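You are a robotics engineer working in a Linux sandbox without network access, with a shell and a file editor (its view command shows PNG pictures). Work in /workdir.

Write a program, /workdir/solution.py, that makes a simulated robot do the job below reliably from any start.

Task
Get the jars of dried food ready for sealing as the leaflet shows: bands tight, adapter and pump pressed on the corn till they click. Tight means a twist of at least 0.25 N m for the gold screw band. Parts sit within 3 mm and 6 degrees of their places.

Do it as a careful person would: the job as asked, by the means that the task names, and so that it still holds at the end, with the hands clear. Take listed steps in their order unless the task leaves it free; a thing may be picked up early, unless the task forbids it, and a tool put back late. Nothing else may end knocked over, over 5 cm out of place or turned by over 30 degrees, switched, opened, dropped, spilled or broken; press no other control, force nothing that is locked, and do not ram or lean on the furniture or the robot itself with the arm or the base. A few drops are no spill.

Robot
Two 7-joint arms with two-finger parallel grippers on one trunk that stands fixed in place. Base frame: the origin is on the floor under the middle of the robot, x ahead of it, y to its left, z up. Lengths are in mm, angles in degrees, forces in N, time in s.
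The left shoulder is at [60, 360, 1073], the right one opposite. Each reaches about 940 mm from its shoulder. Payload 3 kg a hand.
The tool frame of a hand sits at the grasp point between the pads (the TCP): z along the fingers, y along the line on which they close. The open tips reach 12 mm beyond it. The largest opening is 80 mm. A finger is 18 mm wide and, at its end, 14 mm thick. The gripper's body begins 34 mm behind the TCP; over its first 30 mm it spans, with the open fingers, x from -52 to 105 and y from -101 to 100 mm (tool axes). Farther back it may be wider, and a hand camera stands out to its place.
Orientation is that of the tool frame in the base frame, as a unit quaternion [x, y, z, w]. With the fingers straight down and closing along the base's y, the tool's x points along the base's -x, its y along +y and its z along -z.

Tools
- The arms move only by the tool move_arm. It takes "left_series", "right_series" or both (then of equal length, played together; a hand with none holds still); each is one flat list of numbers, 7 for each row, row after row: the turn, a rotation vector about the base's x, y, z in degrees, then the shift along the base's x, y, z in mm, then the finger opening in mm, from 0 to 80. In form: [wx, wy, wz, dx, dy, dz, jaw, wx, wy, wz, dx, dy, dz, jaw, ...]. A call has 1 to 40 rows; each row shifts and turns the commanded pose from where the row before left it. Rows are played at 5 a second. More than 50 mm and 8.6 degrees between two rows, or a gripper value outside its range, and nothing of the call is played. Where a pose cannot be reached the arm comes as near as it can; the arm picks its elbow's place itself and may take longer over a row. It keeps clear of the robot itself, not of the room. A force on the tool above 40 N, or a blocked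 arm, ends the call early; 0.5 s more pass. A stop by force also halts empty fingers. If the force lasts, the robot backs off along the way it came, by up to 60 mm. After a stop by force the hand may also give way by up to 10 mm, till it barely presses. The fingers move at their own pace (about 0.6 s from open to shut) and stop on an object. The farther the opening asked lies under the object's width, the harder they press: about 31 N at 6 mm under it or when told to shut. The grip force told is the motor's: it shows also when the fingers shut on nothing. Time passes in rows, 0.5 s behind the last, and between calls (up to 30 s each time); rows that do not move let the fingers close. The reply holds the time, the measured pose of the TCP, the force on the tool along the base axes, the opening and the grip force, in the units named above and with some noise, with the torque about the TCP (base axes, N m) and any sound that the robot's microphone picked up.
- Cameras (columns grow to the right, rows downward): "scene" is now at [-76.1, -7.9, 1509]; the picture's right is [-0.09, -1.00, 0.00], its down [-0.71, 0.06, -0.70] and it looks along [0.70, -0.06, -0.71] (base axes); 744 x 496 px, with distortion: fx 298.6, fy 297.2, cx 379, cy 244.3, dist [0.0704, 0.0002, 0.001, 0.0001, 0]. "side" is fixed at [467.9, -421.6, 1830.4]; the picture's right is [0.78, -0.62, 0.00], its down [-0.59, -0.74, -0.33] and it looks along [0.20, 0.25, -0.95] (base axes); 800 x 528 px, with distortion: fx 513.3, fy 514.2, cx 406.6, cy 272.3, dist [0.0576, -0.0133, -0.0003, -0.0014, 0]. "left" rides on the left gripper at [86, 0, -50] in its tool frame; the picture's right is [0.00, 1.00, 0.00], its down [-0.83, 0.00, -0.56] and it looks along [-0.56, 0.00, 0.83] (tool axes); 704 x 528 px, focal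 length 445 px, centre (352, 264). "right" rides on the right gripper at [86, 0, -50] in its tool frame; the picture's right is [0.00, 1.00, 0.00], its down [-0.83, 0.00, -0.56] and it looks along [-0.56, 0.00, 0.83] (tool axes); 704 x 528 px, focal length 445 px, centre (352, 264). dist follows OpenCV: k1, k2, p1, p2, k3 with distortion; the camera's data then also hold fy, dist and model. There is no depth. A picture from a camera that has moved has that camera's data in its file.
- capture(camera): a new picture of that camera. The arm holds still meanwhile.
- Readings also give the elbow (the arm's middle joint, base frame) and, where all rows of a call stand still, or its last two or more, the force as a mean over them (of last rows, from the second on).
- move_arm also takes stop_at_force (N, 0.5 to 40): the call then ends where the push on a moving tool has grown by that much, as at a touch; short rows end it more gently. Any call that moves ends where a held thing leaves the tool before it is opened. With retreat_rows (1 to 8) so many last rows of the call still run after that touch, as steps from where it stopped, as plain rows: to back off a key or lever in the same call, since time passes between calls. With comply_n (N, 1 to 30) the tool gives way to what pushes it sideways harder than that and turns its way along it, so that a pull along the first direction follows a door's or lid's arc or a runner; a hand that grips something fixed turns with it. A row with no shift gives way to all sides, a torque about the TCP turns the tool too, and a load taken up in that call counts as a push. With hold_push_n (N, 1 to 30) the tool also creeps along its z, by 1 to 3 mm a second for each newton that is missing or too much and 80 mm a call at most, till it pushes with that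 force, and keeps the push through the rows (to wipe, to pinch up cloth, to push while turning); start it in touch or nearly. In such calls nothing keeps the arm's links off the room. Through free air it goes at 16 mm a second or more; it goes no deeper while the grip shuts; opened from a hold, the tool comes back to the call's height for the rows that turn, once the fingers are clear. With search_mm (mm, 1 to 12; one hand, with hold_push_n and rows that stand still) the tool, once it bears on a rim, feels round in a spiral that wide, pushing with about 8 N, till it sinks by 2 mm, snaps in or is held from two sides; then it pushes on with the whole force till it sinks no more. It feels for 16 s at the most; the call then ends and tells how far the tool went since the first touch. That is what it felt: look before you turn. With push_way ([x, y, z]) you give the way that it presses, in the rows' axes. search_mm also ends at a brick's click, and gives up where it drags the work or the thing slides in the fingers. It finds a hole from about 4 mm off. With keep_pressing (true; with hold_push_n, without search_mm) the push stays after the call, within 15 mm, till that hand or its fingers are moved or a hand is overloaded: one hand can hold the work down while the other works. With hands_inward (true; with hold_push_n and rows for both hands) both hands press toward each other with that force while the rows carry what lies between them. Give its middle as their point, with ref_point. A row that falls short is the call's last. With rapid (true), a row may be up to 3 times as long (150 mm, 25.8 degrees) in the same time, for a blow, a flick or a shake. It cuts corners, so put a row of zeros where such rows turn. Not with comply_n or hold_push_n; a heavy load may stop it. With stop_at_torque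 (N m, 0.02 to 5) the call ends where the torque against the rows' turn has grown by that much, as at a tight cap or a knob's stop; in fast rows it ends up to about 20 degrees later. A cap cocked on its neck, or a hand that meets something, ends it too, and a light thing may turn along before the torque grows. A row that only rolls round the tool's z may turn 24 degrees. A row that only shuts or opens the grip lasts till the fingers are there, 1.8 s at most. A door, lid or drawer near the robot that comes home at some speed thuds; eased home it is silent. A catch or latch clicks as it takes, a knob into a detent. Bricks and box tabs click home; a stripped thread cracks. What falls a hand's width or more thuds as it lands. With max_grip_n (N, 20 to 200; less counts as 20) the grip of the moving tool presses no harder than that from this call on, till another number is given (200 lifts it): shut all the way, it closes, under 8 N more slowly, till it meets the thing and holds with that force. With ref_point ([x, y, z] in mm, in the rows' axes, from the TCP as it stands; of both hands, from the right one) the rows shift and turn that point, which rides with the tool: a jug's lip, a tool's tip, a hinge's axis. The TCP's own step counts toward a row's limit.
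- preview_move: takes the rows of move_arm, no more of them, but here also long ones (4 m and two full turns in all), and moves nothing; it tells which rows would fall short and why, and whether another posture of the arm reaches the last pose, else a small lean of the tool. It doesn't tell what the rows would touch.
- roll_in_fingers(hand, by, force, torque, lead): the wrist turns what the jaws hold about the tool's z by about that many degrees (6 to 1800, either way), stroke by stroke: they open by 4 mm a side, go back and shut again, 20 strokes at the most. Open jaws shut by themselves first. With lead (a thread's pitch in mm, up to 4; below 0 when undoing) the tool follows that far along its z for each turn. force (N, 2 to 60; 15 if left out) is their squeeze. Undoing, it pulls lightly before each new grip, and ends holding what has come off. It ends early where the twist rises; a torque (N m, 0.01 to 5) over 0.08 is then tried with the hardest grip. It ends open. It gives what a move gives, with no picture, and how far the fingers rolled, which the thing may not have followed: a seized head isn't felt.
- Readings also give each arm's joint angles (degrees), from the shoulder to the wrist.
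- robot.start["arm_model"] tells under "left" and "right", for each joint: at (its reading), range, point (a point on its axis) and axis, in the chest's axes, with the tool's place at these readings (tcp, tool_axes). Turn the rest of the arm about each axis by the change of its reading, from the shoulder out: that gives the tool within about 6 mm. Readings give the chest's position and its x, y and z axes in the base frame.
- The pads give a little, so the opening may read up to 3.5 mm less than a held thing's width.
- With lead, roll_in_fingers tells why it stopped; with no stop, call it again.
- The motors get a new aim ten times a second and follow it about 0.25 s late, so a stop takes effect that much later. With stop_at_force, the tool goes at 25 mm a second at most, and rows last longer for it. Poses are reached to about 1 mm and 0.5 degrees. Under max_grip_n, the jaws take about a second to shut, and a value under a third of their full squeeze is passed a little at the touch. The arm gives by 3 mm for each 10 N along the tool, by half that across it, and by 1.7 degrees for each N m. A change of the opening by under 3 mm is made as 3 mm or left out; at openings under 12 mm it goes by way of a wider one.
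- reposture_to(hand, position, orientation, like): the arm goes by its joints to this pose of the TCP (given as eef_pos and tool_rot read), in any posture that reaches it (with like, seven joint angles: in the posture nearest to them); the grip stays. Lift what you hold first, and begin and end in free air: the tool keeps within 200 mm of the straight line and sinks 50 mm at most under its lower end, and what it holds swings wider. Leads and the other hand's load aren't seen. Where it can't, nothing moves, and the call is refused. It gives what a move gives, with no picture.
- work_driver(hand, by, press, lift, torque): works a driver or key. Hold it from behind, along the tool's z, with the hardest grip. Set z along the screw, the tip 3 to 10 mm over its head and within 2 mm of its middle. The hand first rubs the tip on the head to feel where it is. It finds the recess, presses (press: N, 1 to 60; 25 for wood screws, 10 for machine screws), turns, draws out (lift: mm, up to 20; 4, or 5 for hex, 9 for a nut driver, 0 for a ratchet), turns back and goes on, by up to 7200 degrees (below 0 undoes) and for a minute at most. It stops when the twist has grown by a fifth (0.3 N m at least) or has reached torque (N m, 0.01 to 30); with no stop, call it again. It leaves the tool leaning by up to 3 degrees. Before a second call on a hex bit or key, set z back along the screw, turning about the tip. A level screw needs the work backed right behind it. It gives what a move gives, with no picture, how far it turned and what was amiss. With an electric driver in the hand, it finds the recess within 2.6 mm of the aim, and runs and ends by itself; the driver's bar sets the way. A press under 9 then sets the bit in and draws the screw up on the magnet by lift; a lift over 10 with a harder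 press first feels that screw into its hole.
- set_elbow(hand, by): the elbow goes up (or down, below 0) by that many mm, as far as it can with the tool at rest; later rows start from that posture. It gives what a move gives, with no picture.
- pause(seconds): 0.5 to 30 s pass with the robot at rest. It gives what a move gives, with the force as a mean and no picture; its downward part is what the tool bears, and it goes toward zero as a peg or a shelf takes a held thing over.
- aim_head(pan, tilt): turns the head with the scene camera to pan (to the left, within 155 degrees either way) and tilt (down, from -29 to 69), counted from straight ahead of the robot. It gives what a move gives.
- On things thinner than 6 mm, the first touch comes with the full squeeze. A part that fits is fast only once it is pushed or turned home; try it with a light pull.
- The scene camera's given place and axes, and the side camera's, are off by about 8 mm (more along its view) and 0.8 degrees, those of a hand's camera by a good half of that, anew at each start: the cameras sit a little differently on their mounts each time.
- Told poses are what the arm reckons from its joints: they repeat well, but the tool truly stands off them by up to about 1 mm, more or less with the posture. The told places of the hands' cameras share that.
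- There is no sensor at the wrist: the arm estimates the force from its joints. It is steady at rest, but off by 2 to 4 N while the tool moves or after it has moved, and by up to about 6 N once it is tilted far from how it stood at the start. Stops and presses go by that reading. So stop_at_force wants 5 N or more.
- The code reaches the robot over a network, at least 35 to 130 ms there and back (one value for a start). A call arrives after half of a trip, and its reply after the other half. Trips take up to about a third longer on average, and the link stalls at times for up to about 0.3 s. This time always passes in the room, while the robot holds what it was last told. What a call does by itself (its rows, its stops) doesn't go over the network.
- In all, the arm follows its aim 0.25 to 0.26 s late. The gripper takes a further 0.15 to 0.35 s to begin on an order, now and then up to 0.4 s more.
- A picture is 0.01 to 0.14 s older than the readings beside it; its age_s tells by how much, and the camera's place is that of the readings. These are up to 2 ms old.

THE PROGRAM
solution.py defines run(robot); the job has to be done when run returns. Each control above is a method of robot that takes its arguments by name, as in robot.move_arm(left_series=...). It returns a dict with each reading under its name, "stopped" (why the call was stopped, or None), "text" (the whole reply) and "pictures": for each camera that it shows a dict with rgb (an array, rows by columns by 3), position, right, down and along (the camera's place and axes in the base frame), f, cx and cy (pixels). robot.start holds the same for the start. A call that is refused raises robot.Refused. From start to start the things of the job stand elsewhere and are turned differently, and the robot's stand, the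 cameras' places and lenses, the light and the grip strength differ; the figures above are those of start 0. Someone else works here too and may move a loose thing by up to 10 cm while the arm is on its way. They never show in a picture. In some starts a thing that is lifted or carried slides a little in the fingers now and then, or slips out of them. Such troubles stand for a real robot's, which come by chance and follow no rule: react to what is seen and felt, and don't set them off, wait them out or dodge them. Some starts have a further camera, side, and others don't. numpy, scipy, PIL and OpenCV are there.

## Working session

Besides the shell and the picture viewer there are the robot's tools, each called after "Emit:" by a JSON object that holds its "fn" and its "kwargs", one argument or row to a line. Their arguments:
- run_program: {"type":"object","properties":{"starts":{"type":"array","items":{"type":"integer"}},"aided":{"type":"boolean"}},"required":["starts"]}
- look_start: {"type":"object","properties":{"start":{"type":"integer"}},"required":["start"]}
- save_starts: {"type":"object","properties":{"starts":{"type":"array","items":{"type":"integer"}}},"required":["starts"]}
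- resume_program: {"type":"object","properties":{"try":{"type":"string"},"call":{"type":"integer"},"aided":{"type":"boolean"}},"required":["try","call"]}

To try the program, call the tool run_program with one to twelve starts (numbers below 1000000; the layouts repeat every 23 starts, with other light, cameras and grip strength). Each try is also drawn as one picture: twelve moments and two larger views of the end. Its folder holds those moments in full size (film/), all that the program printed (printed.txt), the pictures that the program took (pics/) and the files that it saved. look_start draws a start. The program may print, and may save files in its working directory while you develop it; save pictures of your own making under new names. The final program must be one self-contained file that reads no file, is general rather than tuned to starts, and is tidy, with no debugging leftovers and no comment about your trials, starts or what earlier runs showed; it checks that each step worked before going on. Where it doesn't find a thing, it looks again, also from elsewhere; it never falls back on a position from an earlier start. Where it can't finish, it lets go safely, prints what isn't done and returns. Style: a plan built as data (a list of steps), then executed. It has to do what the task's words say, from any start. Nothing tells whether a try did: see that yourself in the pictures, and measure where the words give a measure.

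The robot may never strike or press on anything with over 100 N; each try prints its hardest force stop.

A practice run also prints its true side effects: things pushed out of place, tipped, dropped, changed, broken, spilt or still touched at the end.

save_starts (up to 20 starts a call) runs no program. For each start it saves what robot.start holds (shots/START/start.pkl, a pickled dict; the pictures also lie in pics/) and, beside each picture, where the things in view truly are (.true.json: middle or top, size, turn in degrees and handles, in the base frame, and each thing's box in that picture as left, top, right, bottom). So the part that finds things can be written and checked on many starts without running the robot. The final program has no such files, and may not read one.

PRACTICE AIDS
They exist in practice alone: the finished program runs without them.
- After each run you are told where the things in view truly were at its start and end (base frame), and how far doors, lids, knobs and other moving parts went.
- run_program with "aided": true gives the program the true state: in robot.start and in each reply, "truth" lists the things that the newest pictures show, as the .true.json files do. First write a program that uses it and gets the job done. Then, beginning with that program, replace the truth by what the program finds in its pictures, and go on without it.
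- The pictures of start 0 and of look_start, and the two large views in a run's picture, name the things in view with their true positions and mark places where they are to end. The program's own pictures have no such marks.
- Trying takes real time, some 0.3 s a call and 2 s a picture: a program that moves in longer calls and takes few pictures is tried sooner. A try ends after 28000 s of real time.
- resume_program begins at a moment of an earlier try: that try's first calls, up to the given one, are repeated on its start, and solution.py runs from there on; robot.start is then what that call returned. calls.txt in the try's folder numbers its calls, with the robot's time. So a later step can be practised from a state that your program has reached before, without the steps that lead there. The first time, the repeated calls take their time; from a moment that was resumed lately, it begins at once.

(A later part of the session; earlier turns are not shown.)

```bash
cd /workdir && cat dev/p1.py
```

```text
"""Gets four jars of dried food ready for sealing, in the order of the leaflet.

Lengths are in mm, angles in degrees and forces in N, all in the robot's base frame.
"""
from dataclasses import dataclass, field, replace
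from itertools import product

import cv2
import numpy as np
from scipy.optimize import least_squares
from scipy.spatial.transform import Rotation

UP = np.array([0.0, 0.0, 1.0])

# ---------------------------------------------------------------------------------------------
# The parts
# ---------------------------------------------------------------------------------------------

TABLE = 740.0           # height of the table's top
TRAY = 4.4              # a tray's floor over the table
LID_STAND = 12.0        # a lid's stand over the tray
BOARD = 19.0            # the holder's board over the table
RING_PITCH = 114.6
RING_CORNERS = {"peas": (-1, 1), "corn": (-1, -1), "carrots": (1, 1), "beets": (1, -1)}
FOODS = tuple(RING_CORNERS)
FOOD_LEVEL = 68.0       # the food's top over the jar's foot

# Colour classes: ranges of hue and saturation in the plane (log R/G, log B/G).
COLOURS = {
    "wood": (-62, -44, 0.27, 0.66),
    "tray": (105, 150, 0.09, 0.45),
    "gold": (-105, -63, 0.20, 1.30),
    "teal": (152, 200, 0.16, 0.50),
    "blue": (105, 145, 0.36, 2.00),
    "peas": (-128, -93, 0.35, 2.00),
    "corn": (-92, -64, 0.40, 2.00),
    "carrots": (-50, -15, 0.35, 2.00),
    "beets": (-5, 45, 0.15, 2.00),
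    "peas ring": (-140, -108, 0.45, 2.00),
    "corn ring": (-104, -69, 0.50, 3.00),
    "carrots ring": (-62, -35, 0.60, 3.00),
    "beets ring": (22, 60, 0.40, 2.00),
}
WOOD_CHROMA = np.array([0.26, -0.36], np.float32)


@dataclass(frozen=True)
class Shape:
    """A round part, as circles (radius, height, ...) about its axis.

    A slope is that of the surface's normal: 90 along the axis, 0 straight out.
    """
    hull: tuple         # (radius, height): their convex hull is the outline
    rims: tuple         # (radius, height, slope): edges on the surface
    patches: tuple      # (radius, height, slope, colour): what it looks like
    beside: tuple       # (radius, height, colour): where that colour has to end
    height: float

    @property
    def radius(self):
        return max(radius for radius, _ in self.hull)


def jar_shape(food):
    return Shape(hull=((36.6, 5), (36.6, 71), (34.8, 80), (34.2, 91), (32.3, 97.3)),
                 rims=((32.3, 97.3, 90), (29.6, 98, 90), (30.5, 64, 90),
                       (36.8, 25, 0), (36.8, 50, 0)),
                 patches=tuple((r, 66, 90, c) for r in (8, 17, 25) for c in (food, "grainy")),
                 beside=((48, 66, food), (52, 66, "grainy")), height=98)


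def ring_shape(food):
    colour = food + " ring"
    return Shape(hull=((43.7, 0), (43.7, 18.5)), rims=((43.7, 18.5, 90),),
                 patches=((41.5, 18.5, 90, colour),), beside=((57, 10, colour),), height=18.5)


SHAPES = {
    "absorber": Shape(hull=((18, 1.5), (18, 14.5), (16.6, 16)),
                      rims=((18, 5, 0), (18, 11, 0)),
                      patches=((5, 16, 90, "white"), (13, 16, 90, "white")),
                      beside=((28, 9, "white"),), height=16),
    "lid": Shape(hull=((34, 0.8), (33.6, 3)), rims=(),
                 patches=tuple((r, 3, 90, "gold") for r in (6, 15, 24, 31)),
                 beside=((41, 3, "gold"),), height=3),
    "band": Shape(hull=((36.2, 0.5), (36, 14.5), (34.8, 17)), rims=((28.5, 17, 90),),
                  patches=((32, 17, 90, "gold"),),
                  beside=((8, 9, "gold"), (48, 9, "gold")), height=17),
    "adapter": Shape(hull=((42.8, 1), (42.7, 18), (39.7, 25)),
                     rims=((5.5, 49.5, 90), (16.3, 51, 90)),
                     patches=((11, 51, 90, "teal"), (26, 30, 90, "teal"), (36, 26, 90, "teal")),
                     beside=((56, 14, "teal"),), height=51),
    "stand": Shape(hull=((26.6, 0), (26.6, 19)), rims=((17.2, 19, 90), (26.6, 19, 90)),
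                   patches=((22, 19, 90, "teal"),), beside=((38, 10, "teal"),), height=19),
    "pump": Shape(hull=((13, 10), (20, 21), (20, 98), (17.5, 101)),
                  rims=((20, 41, 0), (20, 76, 0), (9, 101, 90)),
                  patches=((20, 30, 0, "white"), (20, 48, 0, "teal"), (20, 69, 0, "teal"),
                           (20, 88, 0, "white"), (14, 101, 90, "white"), (16, 15, -33, "white")),
                  beside=((31, 58, "teal"),), height=101),
    **{food: jar_shape(food) for food in FOODS},
    **{food + " ring": ring_shape(food) for food in FOODS},
}


@dataclass(eq=False)
class Thing:
    """A part and its pose: the middle of its foot, and the axis from there to its top."""
    kind: str
    foot: np.ndarray
    axis: np.ndarray = field(default_factory=UP.copy)
    edges: float = 0.0      # share of its outline that was seen
    colour: float = 0.0     # how well its colours matched

    @property
    def shape(self):
        return SHAPES[self.kind]

    @property
    def middle(self):
        return self.at(self.shape.height / 2)

    @property
    def score(self):
        return self.edges + self.colour

    def at(self, height):
        return self.foot + height * self.axis

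    def skin(self):
        """Points on its surface, for keeping clear of it."""
        circles = list(self.shape.hull) + [rim[:2] for rim in self.shape.rims]
        for (r0, h0), (r1, h1) in zip(self.shape.hull, self.shape.hull[1:]):
            circles += [(max(r0, r1), h) for h in np.arange(h0 + 12, h1, 12)]
        circles += [(r / 2, h) for r, h in (self.shape.hull[0], self.shape.hull[-1])]
        rounds = [self.at(h) + r * spokes(self.axis, 20) for r, h in circles]
        return np.concatenate(rounds + [[self.foot]])


# ---------------------------------------------------------------------------------------------
# Geometry
# ---------------------------------------------------------------------------------------------

def unit(v):
    return v / np.maximum(np.linalg.norm(v, axis=-1, keepdims=True), 1e-9)


def turn(rotation_vector):
    return Rotation.from_rotvec(rotation_vector, degrees=True).as_matrix()


def turn_between(before, after):
    return Rotation.from_matrix(after @ before.T).as_rotvec(degrees=True)


def heading(degrees):
    angle = np.radians(degrees)
    return np.stack([np.cos(angle), np.sin(angle), 0 * angle], -1)


def bearing(v):
    return float(np.degrees(np.arctan2(v[1], v[0])))


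def wrap(degrees):
    return (degrees + 180) % 360 - 180


def apart(a, b):
    """The distance of two points as seen from above."""
    return float(np.hypot(a[0] - b[0], a[1] - b[1]))


def at_height(point, z):
    return np.array([point[0], point[1], z], float)


def spokes(axis, count):
    """Unit vectors evenly spread round an axis."""
    first = unit(np.cross([0, 1, 0] if abs(axis[2]) > 0.7 else UP, axis))
    flat = heading(np.arange(count) * 360 / count)
    return flat[:, :1] * first + flat[:, 1:2] * np.cross(axis, first)


def grid(xs, ys, z):
    x, y = np.meshgrid(xs, ys, indexing="ij")
    return np.stack([x, y, np.full(x.shape, float(z))], -1)


# ---------------------------------------------------------------------------------------------
# Seeing
# ---------------------------------------------------------------------------------------------

def chroma(rgb):
    logs = np.log(cv2.GaussianBlur(rgb.astype(np.float32), (0, 0), 0.9) + 6)
    return logs[..., [0, 2]] - logs[..., [1]]


def colour_cast(pictures):
    """The colour of the light as a camera shows it, judged by the wood in its pictures."""
    tones = np.concatenate([chroma(p["rgb"])[(p["rgb"].max(-1) < 245) & (p["rgb"].max(-1) > 70)][::7]
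                            for p in pictures])
    wood = np.array([0.34, -0.48])
    for reach in (0.2, 0.12, 0.1):
        near = np.linalg.norm(tones - wood, axis=1) < reach
        if near.any():
            wood = np.median(tones[near], axis=0)
    return (wood - WOOD_CHROMA).astype(np.float32)


class View:
    """A hand camera's picture. mount corrects the camera's told place: a shift and a turn."""

    def __init__(self, picture, mount, cast):
        self.picture = picture
        self.rgb = np.asarray(picture["rgb"])
        self.focal = picture["f"]
        self.centre = np.array([picture["cx"], picture["cy"]])
        self.cast = cast
        self.remount(mount)
        lab = cv2.cvtColor(self.rgb.astype(np.float32) / 255, cv2.COLOR_RGB2Lab)
        self.lab = cv2.GaussianBlur(lab, (0, 0), 0.8)
        self.slopes = [cv2.Sobel(self.lab, -1, *order, scale=1 / 8) for order in ((1, 0), (0, 1))]
        tone = chroma(self.rgb) - cast
        self.hue = np.degrees(np.arctan2(tone[..., 1], tone[..., 0]))
        self.saturation = np.linalg.norm(tone, axis=-1)
        self.clear = np.pad(np.ones(np.array(self.hue.shape) - 6, np.float32), 3)
        self.masks = {}

    def remount(self, mount):
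        told = np.array([self.picture[key] for key in ("right", "down", "along")])
        self.place = np.asarray(self.picture["position"]) + mount[:3] @ told
        self.axes = turn(mount[3:]) @ told

    def project(self, points):
        local = (points - self.place) @ self.axes.T
        return local[..., :2] / np.maximum(local[..., 2:], 1.0) * self.focal + self.centre

    def lift(self, pixels, z):
        """The points at height z that show at these pixels."""
        flat = (np.asarray(pixels, float) - self.centre) / self.focal
        rays = np.concatenate([flat, np.ones_like(flat[..., :1])], -1) @ self.axes
        return self.place + rays * (z - self.place[2]) / np.minimum(rays[..., 2:], -1e-3)

    def hide(self, points):
        """Leaves out of account what lies behind the hull of these points."""
        pixels = np.clip(self.project(points), -3000, 3000).astype(np.int32)
        cv2.fillConvexPoly(self.clear, cv2.convexHull(pixels), 0)

    def mask(self, colour):
        if colour not in self.masks:
            self.masks[colour] = self.classify(colour).astype(np.float32)
        return self.masks[colour]

    def classify(self, colour):
        light = self.lab[..., 0]
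        if colour == "grainy":
            along, across = (slope[..., 0] / (light + 15) for slope in self.slopes)
            xx, yy, xy = (cv2.GaussianBlur(m, (0, 0), 4)
                          for m in (along * along, across * across, along * across))
            return xx + yy - np.hypot(xx - yy, 2 * xy) > 0.0004
        if colour == "white":
            warm = (abs(wrap(self.hue + 60)) < 70) & (self.saturation < 0.17)
            return ((warm | (self.saturation < 0.085)) & (light > 25)) | (self.rgb.min(-1) > 232)
        low, high, pale, deep = COLOURS[colour]
        return (((self.hue - low) % 360 < high - low)
                & (self.saturation > pale) & (self.saturation < deep))


def sample(image, pixels):
    """The image's values at any array of pixel positions; zero outside of it."""
    flat = np.clip(pixels.reshape(-1, 2), -9, 9999).astype(np.float32)
    table = np.resize(flat, (len(flat) // 512 + 1, 512, 2))
    values = cv2.remap(image, table, None, cv2.INTER_LINEAR).reshape(-1, *image.shape[2:])
    return values[:len(flat)].reshape(pixels.shape[:-1] + image.shape[2:])


def facing(view, points, out, axis, slope):
    normal = out * np.cos(np.radians(slope)) + axis * np.sin(np.radians(slope))
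    return (unit(view.place - points) * normal).sum(-1)


def colour_match(view, shape, feet, axis):
    """How well the colours fit a part at each of these places: 1 at best."""
    out = spokes(axis, 16)
    feet = feet[..., None, :]
    hits = seen = due = 0
    for radius, height, slope, colour in shape.patches:
        points = feet + radius * out + height * axis
        pixels = view.project(points)
        faces = facing(view, points, out, axis, slope) > 0.25
        shown = faces * sample(view.clear, pixels)
        hits = hits + (shown * sample(view.mask(colour), pixels)).sum(-1)
        seen, due = seen + shown.sum(-1), due + faces.sum(-1)
    spill = 0
    for radius, height, colour in shape.beside:
        pixels = view.project(feet + radius * out + height * axis)
        shown = sample(view.clear, pixels)
        share = (shown * sample(view.mask(colour), pixels)).sum(-1) / (shown.sum(-1) + 1)
        spill = np.maximum(spill, share)
    return hits / np.maximum(seen, 0.6 * due + 1) * (1 - spill ** 2)


def outline(view, thing, count=90):
    """Points on the edges that a thing should show, and their normals in the picture."""
    out = spokes(thing.axis, 72)
    cloud = np.concatenate([thing.at(h) + r * out for r, h in thing.shape.hull])
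    pixels = view.project(cloud)
    order = cv2.convexHull(pixels.astype(np.float32), returnPoints=False)[:, 0]
    order = np.append(order, order[0])
    sides = np.diff(pixels[order], axis=0)
    run = np.append(0, np.cumsum(np.linalg.norm(sides, axis=1) + 1e-6))
    marks = (np.arange(count) + 0.5) * run[-1] / count
    points = [np.stack([np.interp(marks, run, c) for c in cloud[order].T], -1)]
    tangents = [sides[np.searchsorted(run, marks) - 1]]
    for radius, height, slope in thing.shape.rims:
        rim = thing.at(height) + radius * out
        faces = facing(view, rim, out, thing.axis, slope) > 0.2
        pixels = view.project(rim)
        points.append(rim[faces])
        tangents.append((np.roll(pixels, -1, 0) - np.roll(pixels, 1, 0))[faces])
    return np.concatenate(points), unit(np.concatenate(tangents))[:, ::-1] * [1, -1]


def edge_strength(view, pixels, normals):
    """How strongly the picture changes along the normals, and not across them."""
    du, dv = (sample(slope, pixels) for slope in view.slopes)
    along = np.linalg.norm(du * normals[..., :1] + dv * normals[..., 1:], axis=-1)
    across = np.linalg.norm(du * normals[..., 1:] - dv * normals[..., :1], axis=-1)
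    return np.maximum(along - 1.5 * across, 0) * (sample(view.clear, pixels) > 0.99)


def match_edges(view, thing, reach):
    """Pairs the outline with edges about reach pixels off: points, normals, pixels, share."""
    points, normals = outline(view, thing)
    pixels = view.project(points)
    offsets = np.arange(-2 * reach, 2 * reach + 0.1, 0.25)
    strength = edge_strength(view, pixels[:, None] + offsets[:, None] * normals[:, None],
                             normals[:, None])
    strength = cv2.GaussianBlur(strength, (7, 1), 1.5)
    peak = np.zeros(strength.shape, bool)
    peak[:, 1:-1] = (strength[:, 1:-1] > strength[:, :-2]) & (strength[:, 1:-1] >= strength[:, 2:])
    merit = peak * (strength > 0.6) * np.sqrt(strength) * np.exp(-0.5 * (offsets / reach) ** 2)
    found = merit.max(1) > 0
    offset = offsets[merit.argmax(1)]
    shown = max((sample(view.clear, pixels) > 0.99).sum(), 0.5 * len(points))
    share = (found & (abs(offset) < 1.3)).sum() / shown
    return points[found], normals[found], (pixels + offset[:, None] * normals)[found], share


def slide_to_edges(view, thing, reach, ways=np.eye(3)[:2]):
    """The thing, shifted along the given ways to where its outline meets most edges."""
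    points, normals = outline(view, thing, 60)
    steps = np.linspace(-reach, reach, 2 * min(int(reach / 0.7), 12) + 1)
    shifts = np.array(list(product(steps, repeat=len(ways)))) @ ways
    strength = edge_strength(view, view.project(points + shifts[:, None]), normals)
    return replace(thing, foot=thing.foot + shifts[(strength / (strength + 2)).sum(1).argmax()])


def fit(views, thing, rise=0.0, lean=0.0):
    """Fits a thing's outline to pictures. rise and lean: the doubt about its height and tilt."""
    doubt = np.maximum([30, 30, rise, lean, lean], 0.01)
    guess, pivot, sideways = thing, thing.middle, spokes(thing.axis, 4)[:2]

    def moved(points, change):
        return pivot + change[:3] + (points - pivot) @ turn(change[3:] @ sideways).T

    change = np.zeros(5)
    for reach in (3, 2, 1.5, 1):
        rows, misses = [], []
        for view in views:
            points, normals, pixels, _ = match_edges(view, thing, reach)
            first = pivot + (points - pivot - change[:3]) @ turn(change[3:] @ sideways)
            now = view.project(points)
            rows.append(np.stack([((view.project(moved(first, change + step)) - now) * normals)
                                  .sum(1) * 100 for step in np.eye(5) / 100], 1))
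            misses.append(((pixels - now) * normals).sum(1))
        rows, misses, step = np.concatenate(rows), np.concatenate(misses), np.zeros(5)
        for _ in range(5):
            weighted = rows.T * 0.3 / (1 + ((misses - rows @ step) / (0.5 * reach)) ** 2)
            step = np.linalg.solve(weighted @ rows + np.diag(doubt ** -2),
                                   weighted @ misses - change / doubt ** 2)
        change = change + step
        thing = replace(guess, foot=moved(guess.foot, change),
                        axis=turn(change[3:] @ sideways) @ guess.axis)
    thing.edges = float(np.mean([match_edges(view, thing, 1)[3] for view in views]))
    thing.colour = max(float(colour_match(view, thing.shape, thing.foot, thing.axis))
                       for view in views)
    return thing


def resting_poses(kind):
    """The ways a part may rest on a tray: the height of its middle, and its axis."""
    shape, floor = SHAPES[kind], TABLE + TRAY
    if kind == "pump":
        lying = [(floor - 2 + shape.radius, heading(a)) for a in range(0, 360, 20)]
        return lying + [(floor + shape.height / 2, UP), (floor - 2 + shape.height / 2, -UP)]
    return [(floor + (LID_STAND if kind == "lid" else 0) + shape.height / 2, UP)]


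def find(view, kind, near=None, within=0.0, poses=None, most=8):
    """What looks like this kind of part in a picture, the best first."""
    shape = SHAPES[kind]
    step = 8 if kind == "pump" else 3 if kind == "band" else 5
    places = grid(np.arange(380, 1080, step), np.arange(-760, 660, step), TABLE + 30).reshape(-1, 3)
    if near is not None:
        places = places[np.linalg.norm(places[:, :2] - near[:2], axis=1) < within + step]
    guesses = []
    for level, axis in poses or resting_poses(kind):
        places[:, 2] = level
        middles = places[(sample(view.clear, view.project(places)) > 0)
                         & (unit(view.place - places)[:, 2] > 0.3)]
        feet = middles - axis * shape.height / 2
        match = colour_match(view, shape, feet, axis) if len(feet) else np.zeros(1)
        for _ in range(most):
            best = match.argmax()
            if match[best] < 0.4:
                break
            gaps = np.linalg.norm(feet - feet[best], axis=1)
            level_with_it = (gaps < 0.6 * shape.radius) & (match > match[best] - 0.04)
            guesses.append(Thing(kind, feet[level_with_it].mean(0), axis, colour=match[best]))
            match[gaps < 1.3 * shape.radius] = 0
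    guesses = sorted(guesses, key=lambda guess: -guess.colour)[:most]
    things = [fit([view], slide_to_edges(view, guess, 8), lean=0 if abs(guess.axis[2]) > 0.7 else 8)
              for guess in guesses]
    return distinct(things)


def distinct(things):
    """Keeps the best of those things that stand in one place."""
    kept = []
    for thing in sorted(things, key=lambda t: -t.score):
        if all(apart(thing.middle, other.middle) > 0.75 * (thing.shape.radius + other.shape.radius)
               for other in kept):
            kept.append(thing)
    return kept
```

```bash
cd /workdir && cat dev/u.py dev/t8.py dev/base1.py dev/tile.py; cat solution.py | tail -60
```

```text
import json,glob,pickle,sys,time
sys.path.insert(0,'/workdir/dev')
from p1 import *
np.set_printoptions(precision=2,suppress=True,linewidth=170)
def pic(f):
    d=json.load(open(f[:-4]+'.json')); d={k:(np.array(v) if isinstance(v,list) else v) for k,v in d.items()}; d['rgb']=cv2.imread(f)[:,:,::-1].copy(); return d
CT=np.array([[0,1,0],[-.8268,0,-.5624],[-.5624,0,.8268]])
def tool(p):
    A=np.array([p['right'],p['down'],p['along']]); R=A.T@CT; return p['position']-R@np.array([86.3,0,-50.3]),R
def view(f,mount=np.zeros(6),cast=None,w=80):
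    p=pic(f); v=View(p,np.array(mount,float),colour_cast([p]) if cast is None else cast); v.fn=f; t,R=tool(p); v.tcp=t; v.R=R
    for s in (-1,1):
        for b in [((-12,12),(w/2-3,w/2+18),(-12,15)),((-13,13),(w/2+2,w/2+30),(-34,-8))]:
            v.hide(t+(np.array(list(product(*b)))*[1,s,1])@R.T)
    return v
def draw(v,things,im=None):
    im=v.rgb[:,:,::-1].copy() if im is None else im
    for t in things:
        for p in v.project(outline(v,t)[0]): cv2.circle(im,(int(round(p[0])),int(round(p[1]))),0,(255,0,255),-1)
        p=v.project(t.middle).astype(int); cv2.putText(im,'%s %.2f %.2f'%(t.kind[:4],t.edges,t.colour),(int(p[0])-40,int(p[1])),0,.45,(255,255,0),1)
    return im
def tile(ims,cols,sc=1,out='/workdir/dev/a.png'):
    ims=[cv2.resize(i,None,fx=sc,fy=sc,interpolation=cv2.INTER_AREA if sc<1 else cv2.INTER_CUBIC) for i in ims]
    while len(ims)%cols: ims.append(ims[0]*0)
    cv2.imwrite(out,np.vstack([np.hstack(ims[i:i+cols]) for i in range(0,len(ims),cols)]))
CR=np.array([-2.56,.35,-5.75,-.06,.28,0]); CL=np.array([-2.03,-1.0,-7.3,-.16,.39,.02])
from u import *
for side,c,kinds in (('left',CL,FOODS+('absorber','pump','stand')),('right',CR,('lid','band','adapter'))):
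    fs=sorted(glob.glob(f'../runs/004_start0/pics/*_{side}.png'))[1:]; out={}
    t0=time.time()
    for f in fs:
        v=view(f,c)
        for k in kinds:
            for t in find(v,k):
                key=[q for q in out if q[0]==k and apart(q[1:],t.middle)<15] or [(k,*t.middle[:2].round())]
                out.setdefault(key[0],[]).append([*t.middle[:2],t.edges,t.colour,bearing(t.axis)])
    print(side,(time.time()-t0)/len(fs))
    for k in sorted(out):
        a=np.array(out[k])
        if (a[:,2]+a[:,3]).max()>1.1: print(k[0],len(a),np.median(a[:,:2],0),a[:,:2].std(0),'e',a[:,2].round(2),'c',a[:,3].round(2), a[:,4] if k[0]=='pump' else '')
import numpy as np, cv2, pickle
from scipy.spatial.transform import Rotation as Rot
CAM=np.array([86.,0,-50])
def down(yaw=0,pitch=0):
    return Rot.from_euler('z',yaw,degrees=True)*Rot.from_euler('y',-pitch,degrees=True)*Rot.from_quat([0,1,0,0])
class Arm:
    def __init__(s,robot,name):
        s.r=robot; s.n=name; s.jaw=80.; s.take(robot.start); s.jaw=min(80,s.w)
    def take(s,rep):
        s.rep=rep; s.p=np.array(rep[s.n+'_eef_pos']); s.R=Rot.from_quat(rep[s.n+'_tool_rot']); s.w=rep[s.n+'_gripper_width']; s.F=np.array(rep[s.n+'_contact_force']); s.T=np.array(rep[s.n+'_wrist_torque']); return rep
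    def rows(s,rows,**k):
        return s.take(s.r.move_arm(**{s.n+'_series':[float(x) for r in rows for x in r]},**k))
    def go(s,p,R=None,jaw=None,step=35,hold=0,**k):
        R=s.R if R is None else R
        if jaw is not None: s.jaw=jaw
        d=np.array(p)-s.p; w=(R*s.R.inv()).as_rotvec(degrees=True)
        n=max(1,int(np.ceil(max(np.linalg.norm(d)/step,np.linalg.norm(w)/8))))
        rep=s.rows([[*(w/n),*(d/n),s.jaw]]*n+[[0]*6+[s.jaw]]*hold,**k)
        print(s.n,'go',np.round(p,1),'err',np.round(s.p-p,1),np.round((s.R*R.inv()).as_rotvec(degrees=True),1),'F',s.F,'T',s.T,'w',s.w,rep['stopped'],rep['clock'],rep.get('sound'))
        return rep
    def look(s,target,dist,yaw=0,pitch=0):
        R=down(yaw,pitch); al=R.apply([-.5624,0,.8268]); c=np.array(target)-al*dist
        s.go(c-R.apply(CAM),R,hold=1)
        return s.r.capture(camera=s.n)
import re
def extra(r): return [l for l in r['text'].split('\n') if not re.match(r'(clock|left_|right_|chest|head|left joints|right joints)',l)]
def show(a,tag,r): print(tag,a.p,np.round((a.R*down().inv()).as_rotvec(degrees=True),1),'F',a.F,'T',a.T,'w',a.w,r[a.n+'_gripper_force'],extra(r))
def go(s,p,R=None,jaw=None,step=35,hold=0,**k):
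    R=s.R if R is None else R
    if jaw is not None: s.jaw=jaw
    d=np.array(p)-s.p; w=(R*s.R.inv()).as_rotvec(degrees=True)
    n=max(1,int(np.ceil(max(np.linalg.norm(d)/step,np.linalg.norm(w)/8))))
    return s.rows([[*(w/n),*(d/n),s.jaw]]*n+[[0]*6+[s.jaw]]*hold,**k)
def fine(s,p,R,jaw=None):
    s.go(p,R,jaw); e=[]
    for i in range(3):
        e.append(np.round(s.p-p,1).tolist())
        if np.linalg.norm(s.p-p)<.35: break
        s.go(p,R)
    print('  fine',e)
def grip(s,j,n=1,**k):
    s.jaw=j; r=s.rows([[0]*6+[j]]*n,**k); show(s,'grip',r)
Arm.go=go; Arm.fine=fine; Arm.grip=grip
def truth(robot,cam,*names):
    t=robot.capture(camera=cam)['truth']; o=[x for x in t if any(n in x['name'] for n in names)]
    print('  truth',[(x['name'][-6:],x['centre'],x['yaw'],x['tilt']) for x in o]); return o
import sys,cv2,numpy as np
# usage: tile.py out cols scale files...
out,cols,sc=sys.argv[1],int(sys.argv[2]),float(sys.argv[3])
ims=[]
for f in sys.argv[4:]:
    im=cv2.imread(f)
    if ims: im=cv2.resize(im,ims[0].shape[1::-1],interpolation=cv2.INTER_AREA)
    else: im=cv2.resize(im,None,fx=sc,fy=sc,interpolation=cv2.INTER_AREA)
    cv2.putText(im,'/'.join(f.split('/')[-3::2])[-30:],(4,14),0,.45,(0,255,255),1); ims.append(im)
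while len(ims)%cols: ims.append(ims[0]*0)
cv2.imwrite(out,np.vstack([np.hstack(ims[i:i+cols]) for i in range(0,len(ims),cols)]))
    def __init__(s,robot,name):
        s.r=robot; s.n=name; s.jaw=80.; s.take(robot.start); s.jaw=min(80,s.w)
    def take(s,rep):
        s.rep=rep; s.p=np.array(rep[s.n+'_eef_pos']); s.R=Rot.from_quat(rep[s.n+'_tool_rot']); s.w=rep[s.n+'_gripper_width']; s.F=np.array(rep[s.n+'_contact_force']); s.T=np.array(rep[s.n+'_wrist_torque']); return rep
    def rows(s,rows,**k):
        return s.take(s.r.move_arm(**{s.n+'_series':[float(x) for r in rows for x in r]},**k))
    def go(s,p,R=None,jaw=None,step=35,hold=0,**k):
        R=s.R if R is None else R
        if jaw is not None: s.jaw=jaw
        d=np.array(p)-s.p; w=(R*s.R.inv()).as_rotvec(degrees=True)
        n=max(1,int(np.ceil(max(np.linalg.norm(d)/step,np.linalg.norm(w)/8))))
        rep=s.rows([[*(w/n),*(d/n),s.jaw]]*n+[[0]*6+[s.jaw]]*hold,**k)
        print(s.n,'go',np.round(p,1),'err',np.round(s.p-p,1),np.round((s.R*R.inv()).as_rotvec(degrees=True),1),'F',s.F,'T',s.T,'w',s.w,rep['stopped'],rep['clock'],rep.get('sound'))
        return rep
    def look(s,target,dist,yaw=0,pitch=0):
        R=down(yaw,pitch); al=R.apply([-.5624,0,.8268]); c=np.array(target)-al*dist
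        s.go(c-R.apply(CAM),R,hold=1)
        return s.r.capture(camera=s.n)
import re
def extra(r): return [l for l in r['text'].split('\n') if not re.match(r'(clock|left_|right_|chest|head|left joints|right joints)',l)]
def show(a,tag,r): print(tag,a.p,np.round((a.R*down().inv()).as_rotvec(degrees=True),1),'F',a.F,'T',a.T,'w',a.w,r[a.n+'_gripper_force'],extra(r))
def go(s,p,R=None,jaw=None,step=35,hold=0,**k):
    R=s.R if R is None else R
    if jaw is not None: s.jaw=jaw
    d=np.array(p)-s.p; w=(R*s.R.inv()).as_rotvec(degrees=True)
    n=max(1,int(np.ceil(max(np.linalg.norm(d)/step,np.linalg.norm(w)/8))))
    return s.rows([[*(w/n),*(d/n),s.jaw]]*n+[[0]*6+[s.jaw]]*hold,**k)
def fine(s,p,R,jaw=None):
    s.go(p,R,jaw); e=[]
    for i in range(3):
        e.append(np.round(s.p-p,1).tolist())
        if np.linalg.norm(s.p-p)<.35: break
        s.go(p,R)
    print('  fine',e)
def grip(s,j,n=1,**k):
    s.jaw=j; r=s.rows([[0]*6+[j]]*n,**k); show(s,'grip',r)
Arm.go=go; Arm.fine=fine; Arm.grip=grip
def truth(robot,cam,*names):
    t=robot.capture(camera=cam)['truth']; o=[x for x in t if any(n in x['name'] for n in names)]
    print('  truth',[(x['name'][-6:],x['centre'],x['yaw'],x['tilt']) for x in o]); return o
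def near(robot,cam,P,r=45):
    t=robot.capture(camera=cam)['truth']; o=[(x['name'][-6:],x['centre'],x['yaw'],x['tilt']) for x in t if np.hypot(x['centre'][0]-P[0],x['centre'][1]-P[1])<r]; print('  ',o); return {a:np.array(b) for a,b,c,d in o}
def run(robot):
    L=Arm(robot,'left'); R=Arm(robot,'right'); Z=np.array([0,0,1.])
    L.go([520,130,1000],down(0)); R.go([450,-350,1050],down(60)); R.look([500,130,1050],330,90,55)
    L.go([520,130,1000],down(-90)); robot.capture(camera='right'); L.go([520,130,1050],down(-90,80)); robot.capture(camera='right'); print(L.p,L.R.as_quat()); L.go([520,130,1000],down(-30))
    R.go([450,-400,1050],down())
    T=np.array([668.5,-67.4,0]); A=np.array([591,85,0.]); o=down(-30)
    L.go(A+920*Z,o); L.go(A+841*Z,o,step=15); L.grip(0); show(L,'lift',L.go(A+960*Z,o)); near(robot,'left',A)
    L.go(T+960*Z,o); L.go(T+880*Z,o); show(L,'down',L.go(T+850*Z,o,step=3,stop_at_force=8)); L.grip(80); L.go(T+920*Z,o); near(robot,'left',T)
    L.go(T+829*Z,o,step=15); L.grip(0); show(L,'lift',L.go(T+960*Z,o,hold=20)); near(robot,'left',T)
    L.go(T+855*Z,o); show(L,'down',L.go(T+820*Z,o,step=3,stop_at_force=8)); L.grip(80); L.go(T+920*Z,o); near(robot,'left',T)
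    L.go([500,250,1000],down())
    o=down(45); A=np.array([591,-325,0]); R.go(A+900*Z,o); R.go(A+800*Z,o); R.go(A+759*Z,o,step=10); R.grip(0); R.go(A+920*Z,o); near(robot,'right',A); R.go(T+920*Z,o); R.go(T+875*Z,o)
    show(R,'lid down',R.go(T+850*Z,step=2,stop_at_force=6)); R.grip(80,2); R.go(T+915*Z); near(robot,'right',T)
    o=down(0); A=np.array([799.2,-340,0]); R.go(A+915*Z,o); R.go(A+850*Z,o,jaw=50,hold=3); robot.capture(camera='right'); R.go(A+790*Z,o,jaw=50,step=10); R.grip(0); R.go(A+950*Z,o); robot.capture(camera='right'); R.go(T+950*Z,o); R.go(T+912*Z,o); robot.capture(camera='right')
    show(R,'ad down',R.go(T+870*Z,step=2,stop_at_force=6)); robot.capture(camera='right')
    for f in (10,15,20,25,30): show(R,'push%d'%f,R.rows([[0]*7]*6,hold_push_n=f))
    show(R,'pull',R.go(R.p+3*Z,step=1)); near(robot,'right',T); R.go(R.p-10*Z,step=1,stop_at_force=6)
    R.grip(80); R.go(T+960*Z,o); near(robot,'right',T); R.go([450,-400,1050],down())
```

View /workdir/start0/pics/000_side.png

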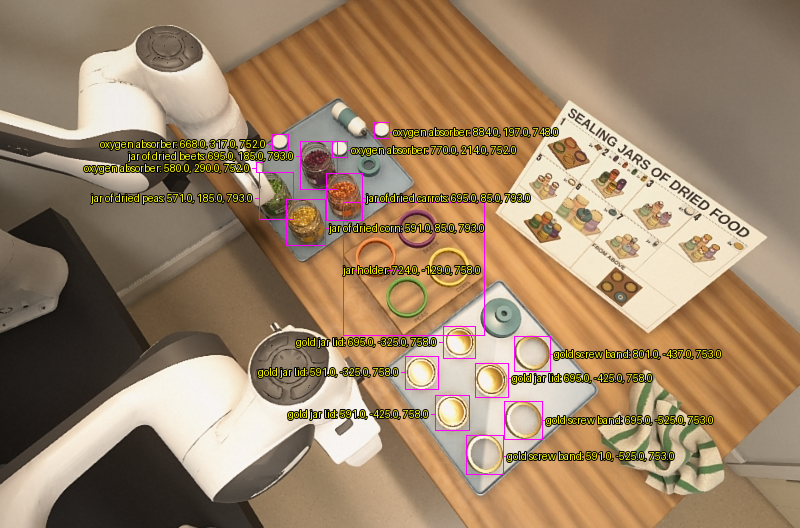

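View /workdir/start0/pics/000_scene.png

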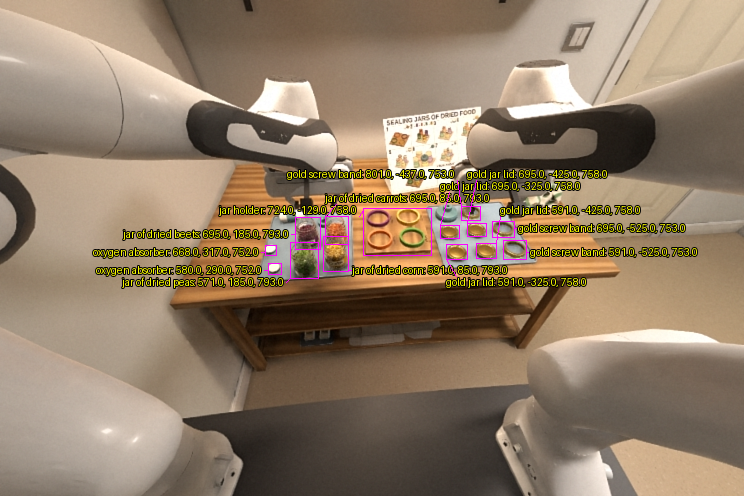

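```bash
cd /workdir && cat dev/mont.py && python3 - <<'E'
import pickle
s=pickle.load(open('shots/0/start.pkl','rb'))
for k,v in s.items():
    if k not in('pictures',): print(k,':',v)
print(s['pictures'].keys()); print({k:(v if k!='rgb' else v.shape) for k,v in s['pictures']['scene'].items()})
E
```

```text
import pickle,cv2,numpy as np,sys,json,glob
for s in range(23):
    d=pickle.load(open(f'shots/{s}/start.pkl','rb'))
    T={}
    for f in glob.glob(f'shots/{s}/pics/*.true.json'):
        for t in json.load(open(f))['things']:
            T[(t['name'],tuple(t['centre']))]=t
    print('---',s,list(d['pictures']),d['left_eef_pos'],d['right_eef_pos'],d['chest position'],d['head pan, tilt'])
    by={}
    for (n,c),t in T.items(): by.setdefault(n,[]).append([int(x) for x in c]+[int(t['yaw'])]+([t['size']] if 'holder' in n else []))
    for n in sorted(by): print('  ',n,by[n])
stopped : None
text : clock: 0.0
left_eef_pos: [527.6, 106.1, 1050.3]
left_tool_rot: [-0.001, 1.0, 0.0, 0.0]
left_contact_force: [0.0, 0.0, 0.0]
left_wrist_torque: [0.0, 0.0, 0.0]
left_gripper_width: 80.1
left_gripper_force: 0.0
left_joint angles: [21.9, -1.4, 6.6, 123.4, 0.2, 58.0, 28.5]
left_elbow: [125.0, 323.1, 1391.1]
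right_eef_pos: [430.8, -303.6, 1081.5]
right_tool_rot: [0.0, 1.0, 0.0, 0.0]
right_contact_force: [0.0, 0.0, 0.0]
right_wrist_torque: [0.0, 0.0, 0.0]
right_gripper_width: 80.1
right_gripper_force: 0.0
right_joint angles: [3.6, -31.4, 4.6, 147.8, 2.7, 63.6, 6.3]
right_elbow: [-34.9, -358.9, 1385.8]
chest position: [-0.1, 0.0, 1073.0]
chest axes: [[1.0, 0.0004, 0.0], [-0.0004, 1.0, 0.0], [0.0, 0.0, 1.0]]
head pan, tilt: [-5.1, 45.4]
clock : 0.0
left_eef_pos : [527.6, 106.1, 1050.3]
left_tool_rot : [-0.001, 1.0, 0.0, 0.0]
left_contact_force : [0.0, 0.0, 0.0]
left_wrist_torque : [0.0, 0.0, 0.0]
left_gripper_width : 80.1
left_gripper_force : 0.0
left_joint angles : [21.9, -1.4, 6.6, 123.4, 0.2, 58.0, 28.5]
left_elbow : [125.0, 323.1, 1391.1]
right_eef_pos : [430.8, -303.6, 1081.5]
right_tool_rot : [0.0, 1.0, 0.0, 0.0]
right_contact_force : [0.0, 0.0, 0.0]
right_wrist_torque : [0.0, 0.0, 0.0]
right_gripper_width : 80.1
right_gripper_force : 0.0
right_joint angles : [3.6, -31.4, 4.6, 147.8, 2.7, 63.6, 6.3]
right_elbow : [-34.9, -358.9, 1385.8]
chest position : [-0.1, 0.0, 1073.0]
chest axes : [[1.0, 0.0004, 0.0], [-0.0004, 1.0, 0.0], [0.0, 0.0, 1.0]]
head pan, tilt : [-5.1, 45.4]
arm_model : {'left': {'at': [21.86, -1.36, 6.64, 123.36, 0.16, 58.0, 28.45], 'range': [[-164.0, 164.0], [-99.0, 99.0], [-164.0, 164.0], [6.0, 174.0], [-164.0, 164.0], [-33.0, 179.0], [-209.0, 119.0]], 'point': [[60.0, 360.0, 0.0], [60.0, 360.0, 0.0], [53.0, 362.8, 315.9], [125.5, 323.4, 317.9], [450.3, 147.6, 184.3], [450.3, 147.6, 184.3], [527.7, 105.7, 77.3]], 'axis': [[0.0, 0.0, -1.0], [0.3723, 0.9281, 0.0], [0.022, -0.0088, -0.9997], [0.477, 0.8789, 0.0027], [-0.746, 0.4032, 0.53], [0.4757, 0.8796, 0.0004], [0.0, -0.0004, 1.0]], 'slides': [False, False, False, False, False, False, False], 'tcp': [527.7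, 105.8, -22.7], 'tool_axes': [[-1.0, -0.0008, 0.0], [-0.0008, 1.0, 0.0004], [0.0, 0.0004, -1.0]]}, 'right': {'at': [3.58, -31.41, 4.6, 147.78, 2.69, 63.56, 6.3], 'range': [[-164.0, 164.0], [-99.0, 99.0], [-164.0, 164.0], [6.0, 174.0], [-164.0, 164.0], [-33.0, 179.0], [-209.0, 119.0]], 'point': [[60.0, -360.0, 0.0], [60.0, -360.0, 0.0], [-104.4, -370.3, 269.7], [-34.7, -359.3, 312.6], [343.1, -313.6, 215.4], [343.1, -313.6, 215.4], [430.6, -303.9, 108.4]], 'axis': [[0.0, 0.0, 1.0], [-0.0624, 0.9981, 0.0], [-0.5201, -0.0325, 0.8535], [-0.1305, 0.9906, -0.0418], [0.89, 0.0985, -0.4452], [-0.1098, 0.994, 0.0003], [0.0001, 0.0003, -1.0]], 'slides': [False, False, False, False, False, False, False], 'tcp': [430.6, -303.9, 8.4], 'tool_axes': [[-1.0, 0.0, -0.0001], [0.0, 1.0, 0.0003], [0.0001, 0.0003, -1.0]]}}
dict_keys(['scene', 'right', 'left', 'side'])
{'position': array([ -76.1,   -7.9, 1509. ]), 'right': array([-0.0887, -0.9961,  0.    ]), 'down': array([-0.7094,  0.0632, -0.702 ]), 'along': array([ 0.6992, -0.0623, -0.7122]), 'f': 298.6, 'cx': 379.0, 'cy': 244.3, 'fy': 297.2, 'dist': array([0.0704, 0.0002, 0.001 , 0.0001, 0.    ]), 'model': 'radial', 'age_s': 0.032, 'rgb': (496, 744, 3)}
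```

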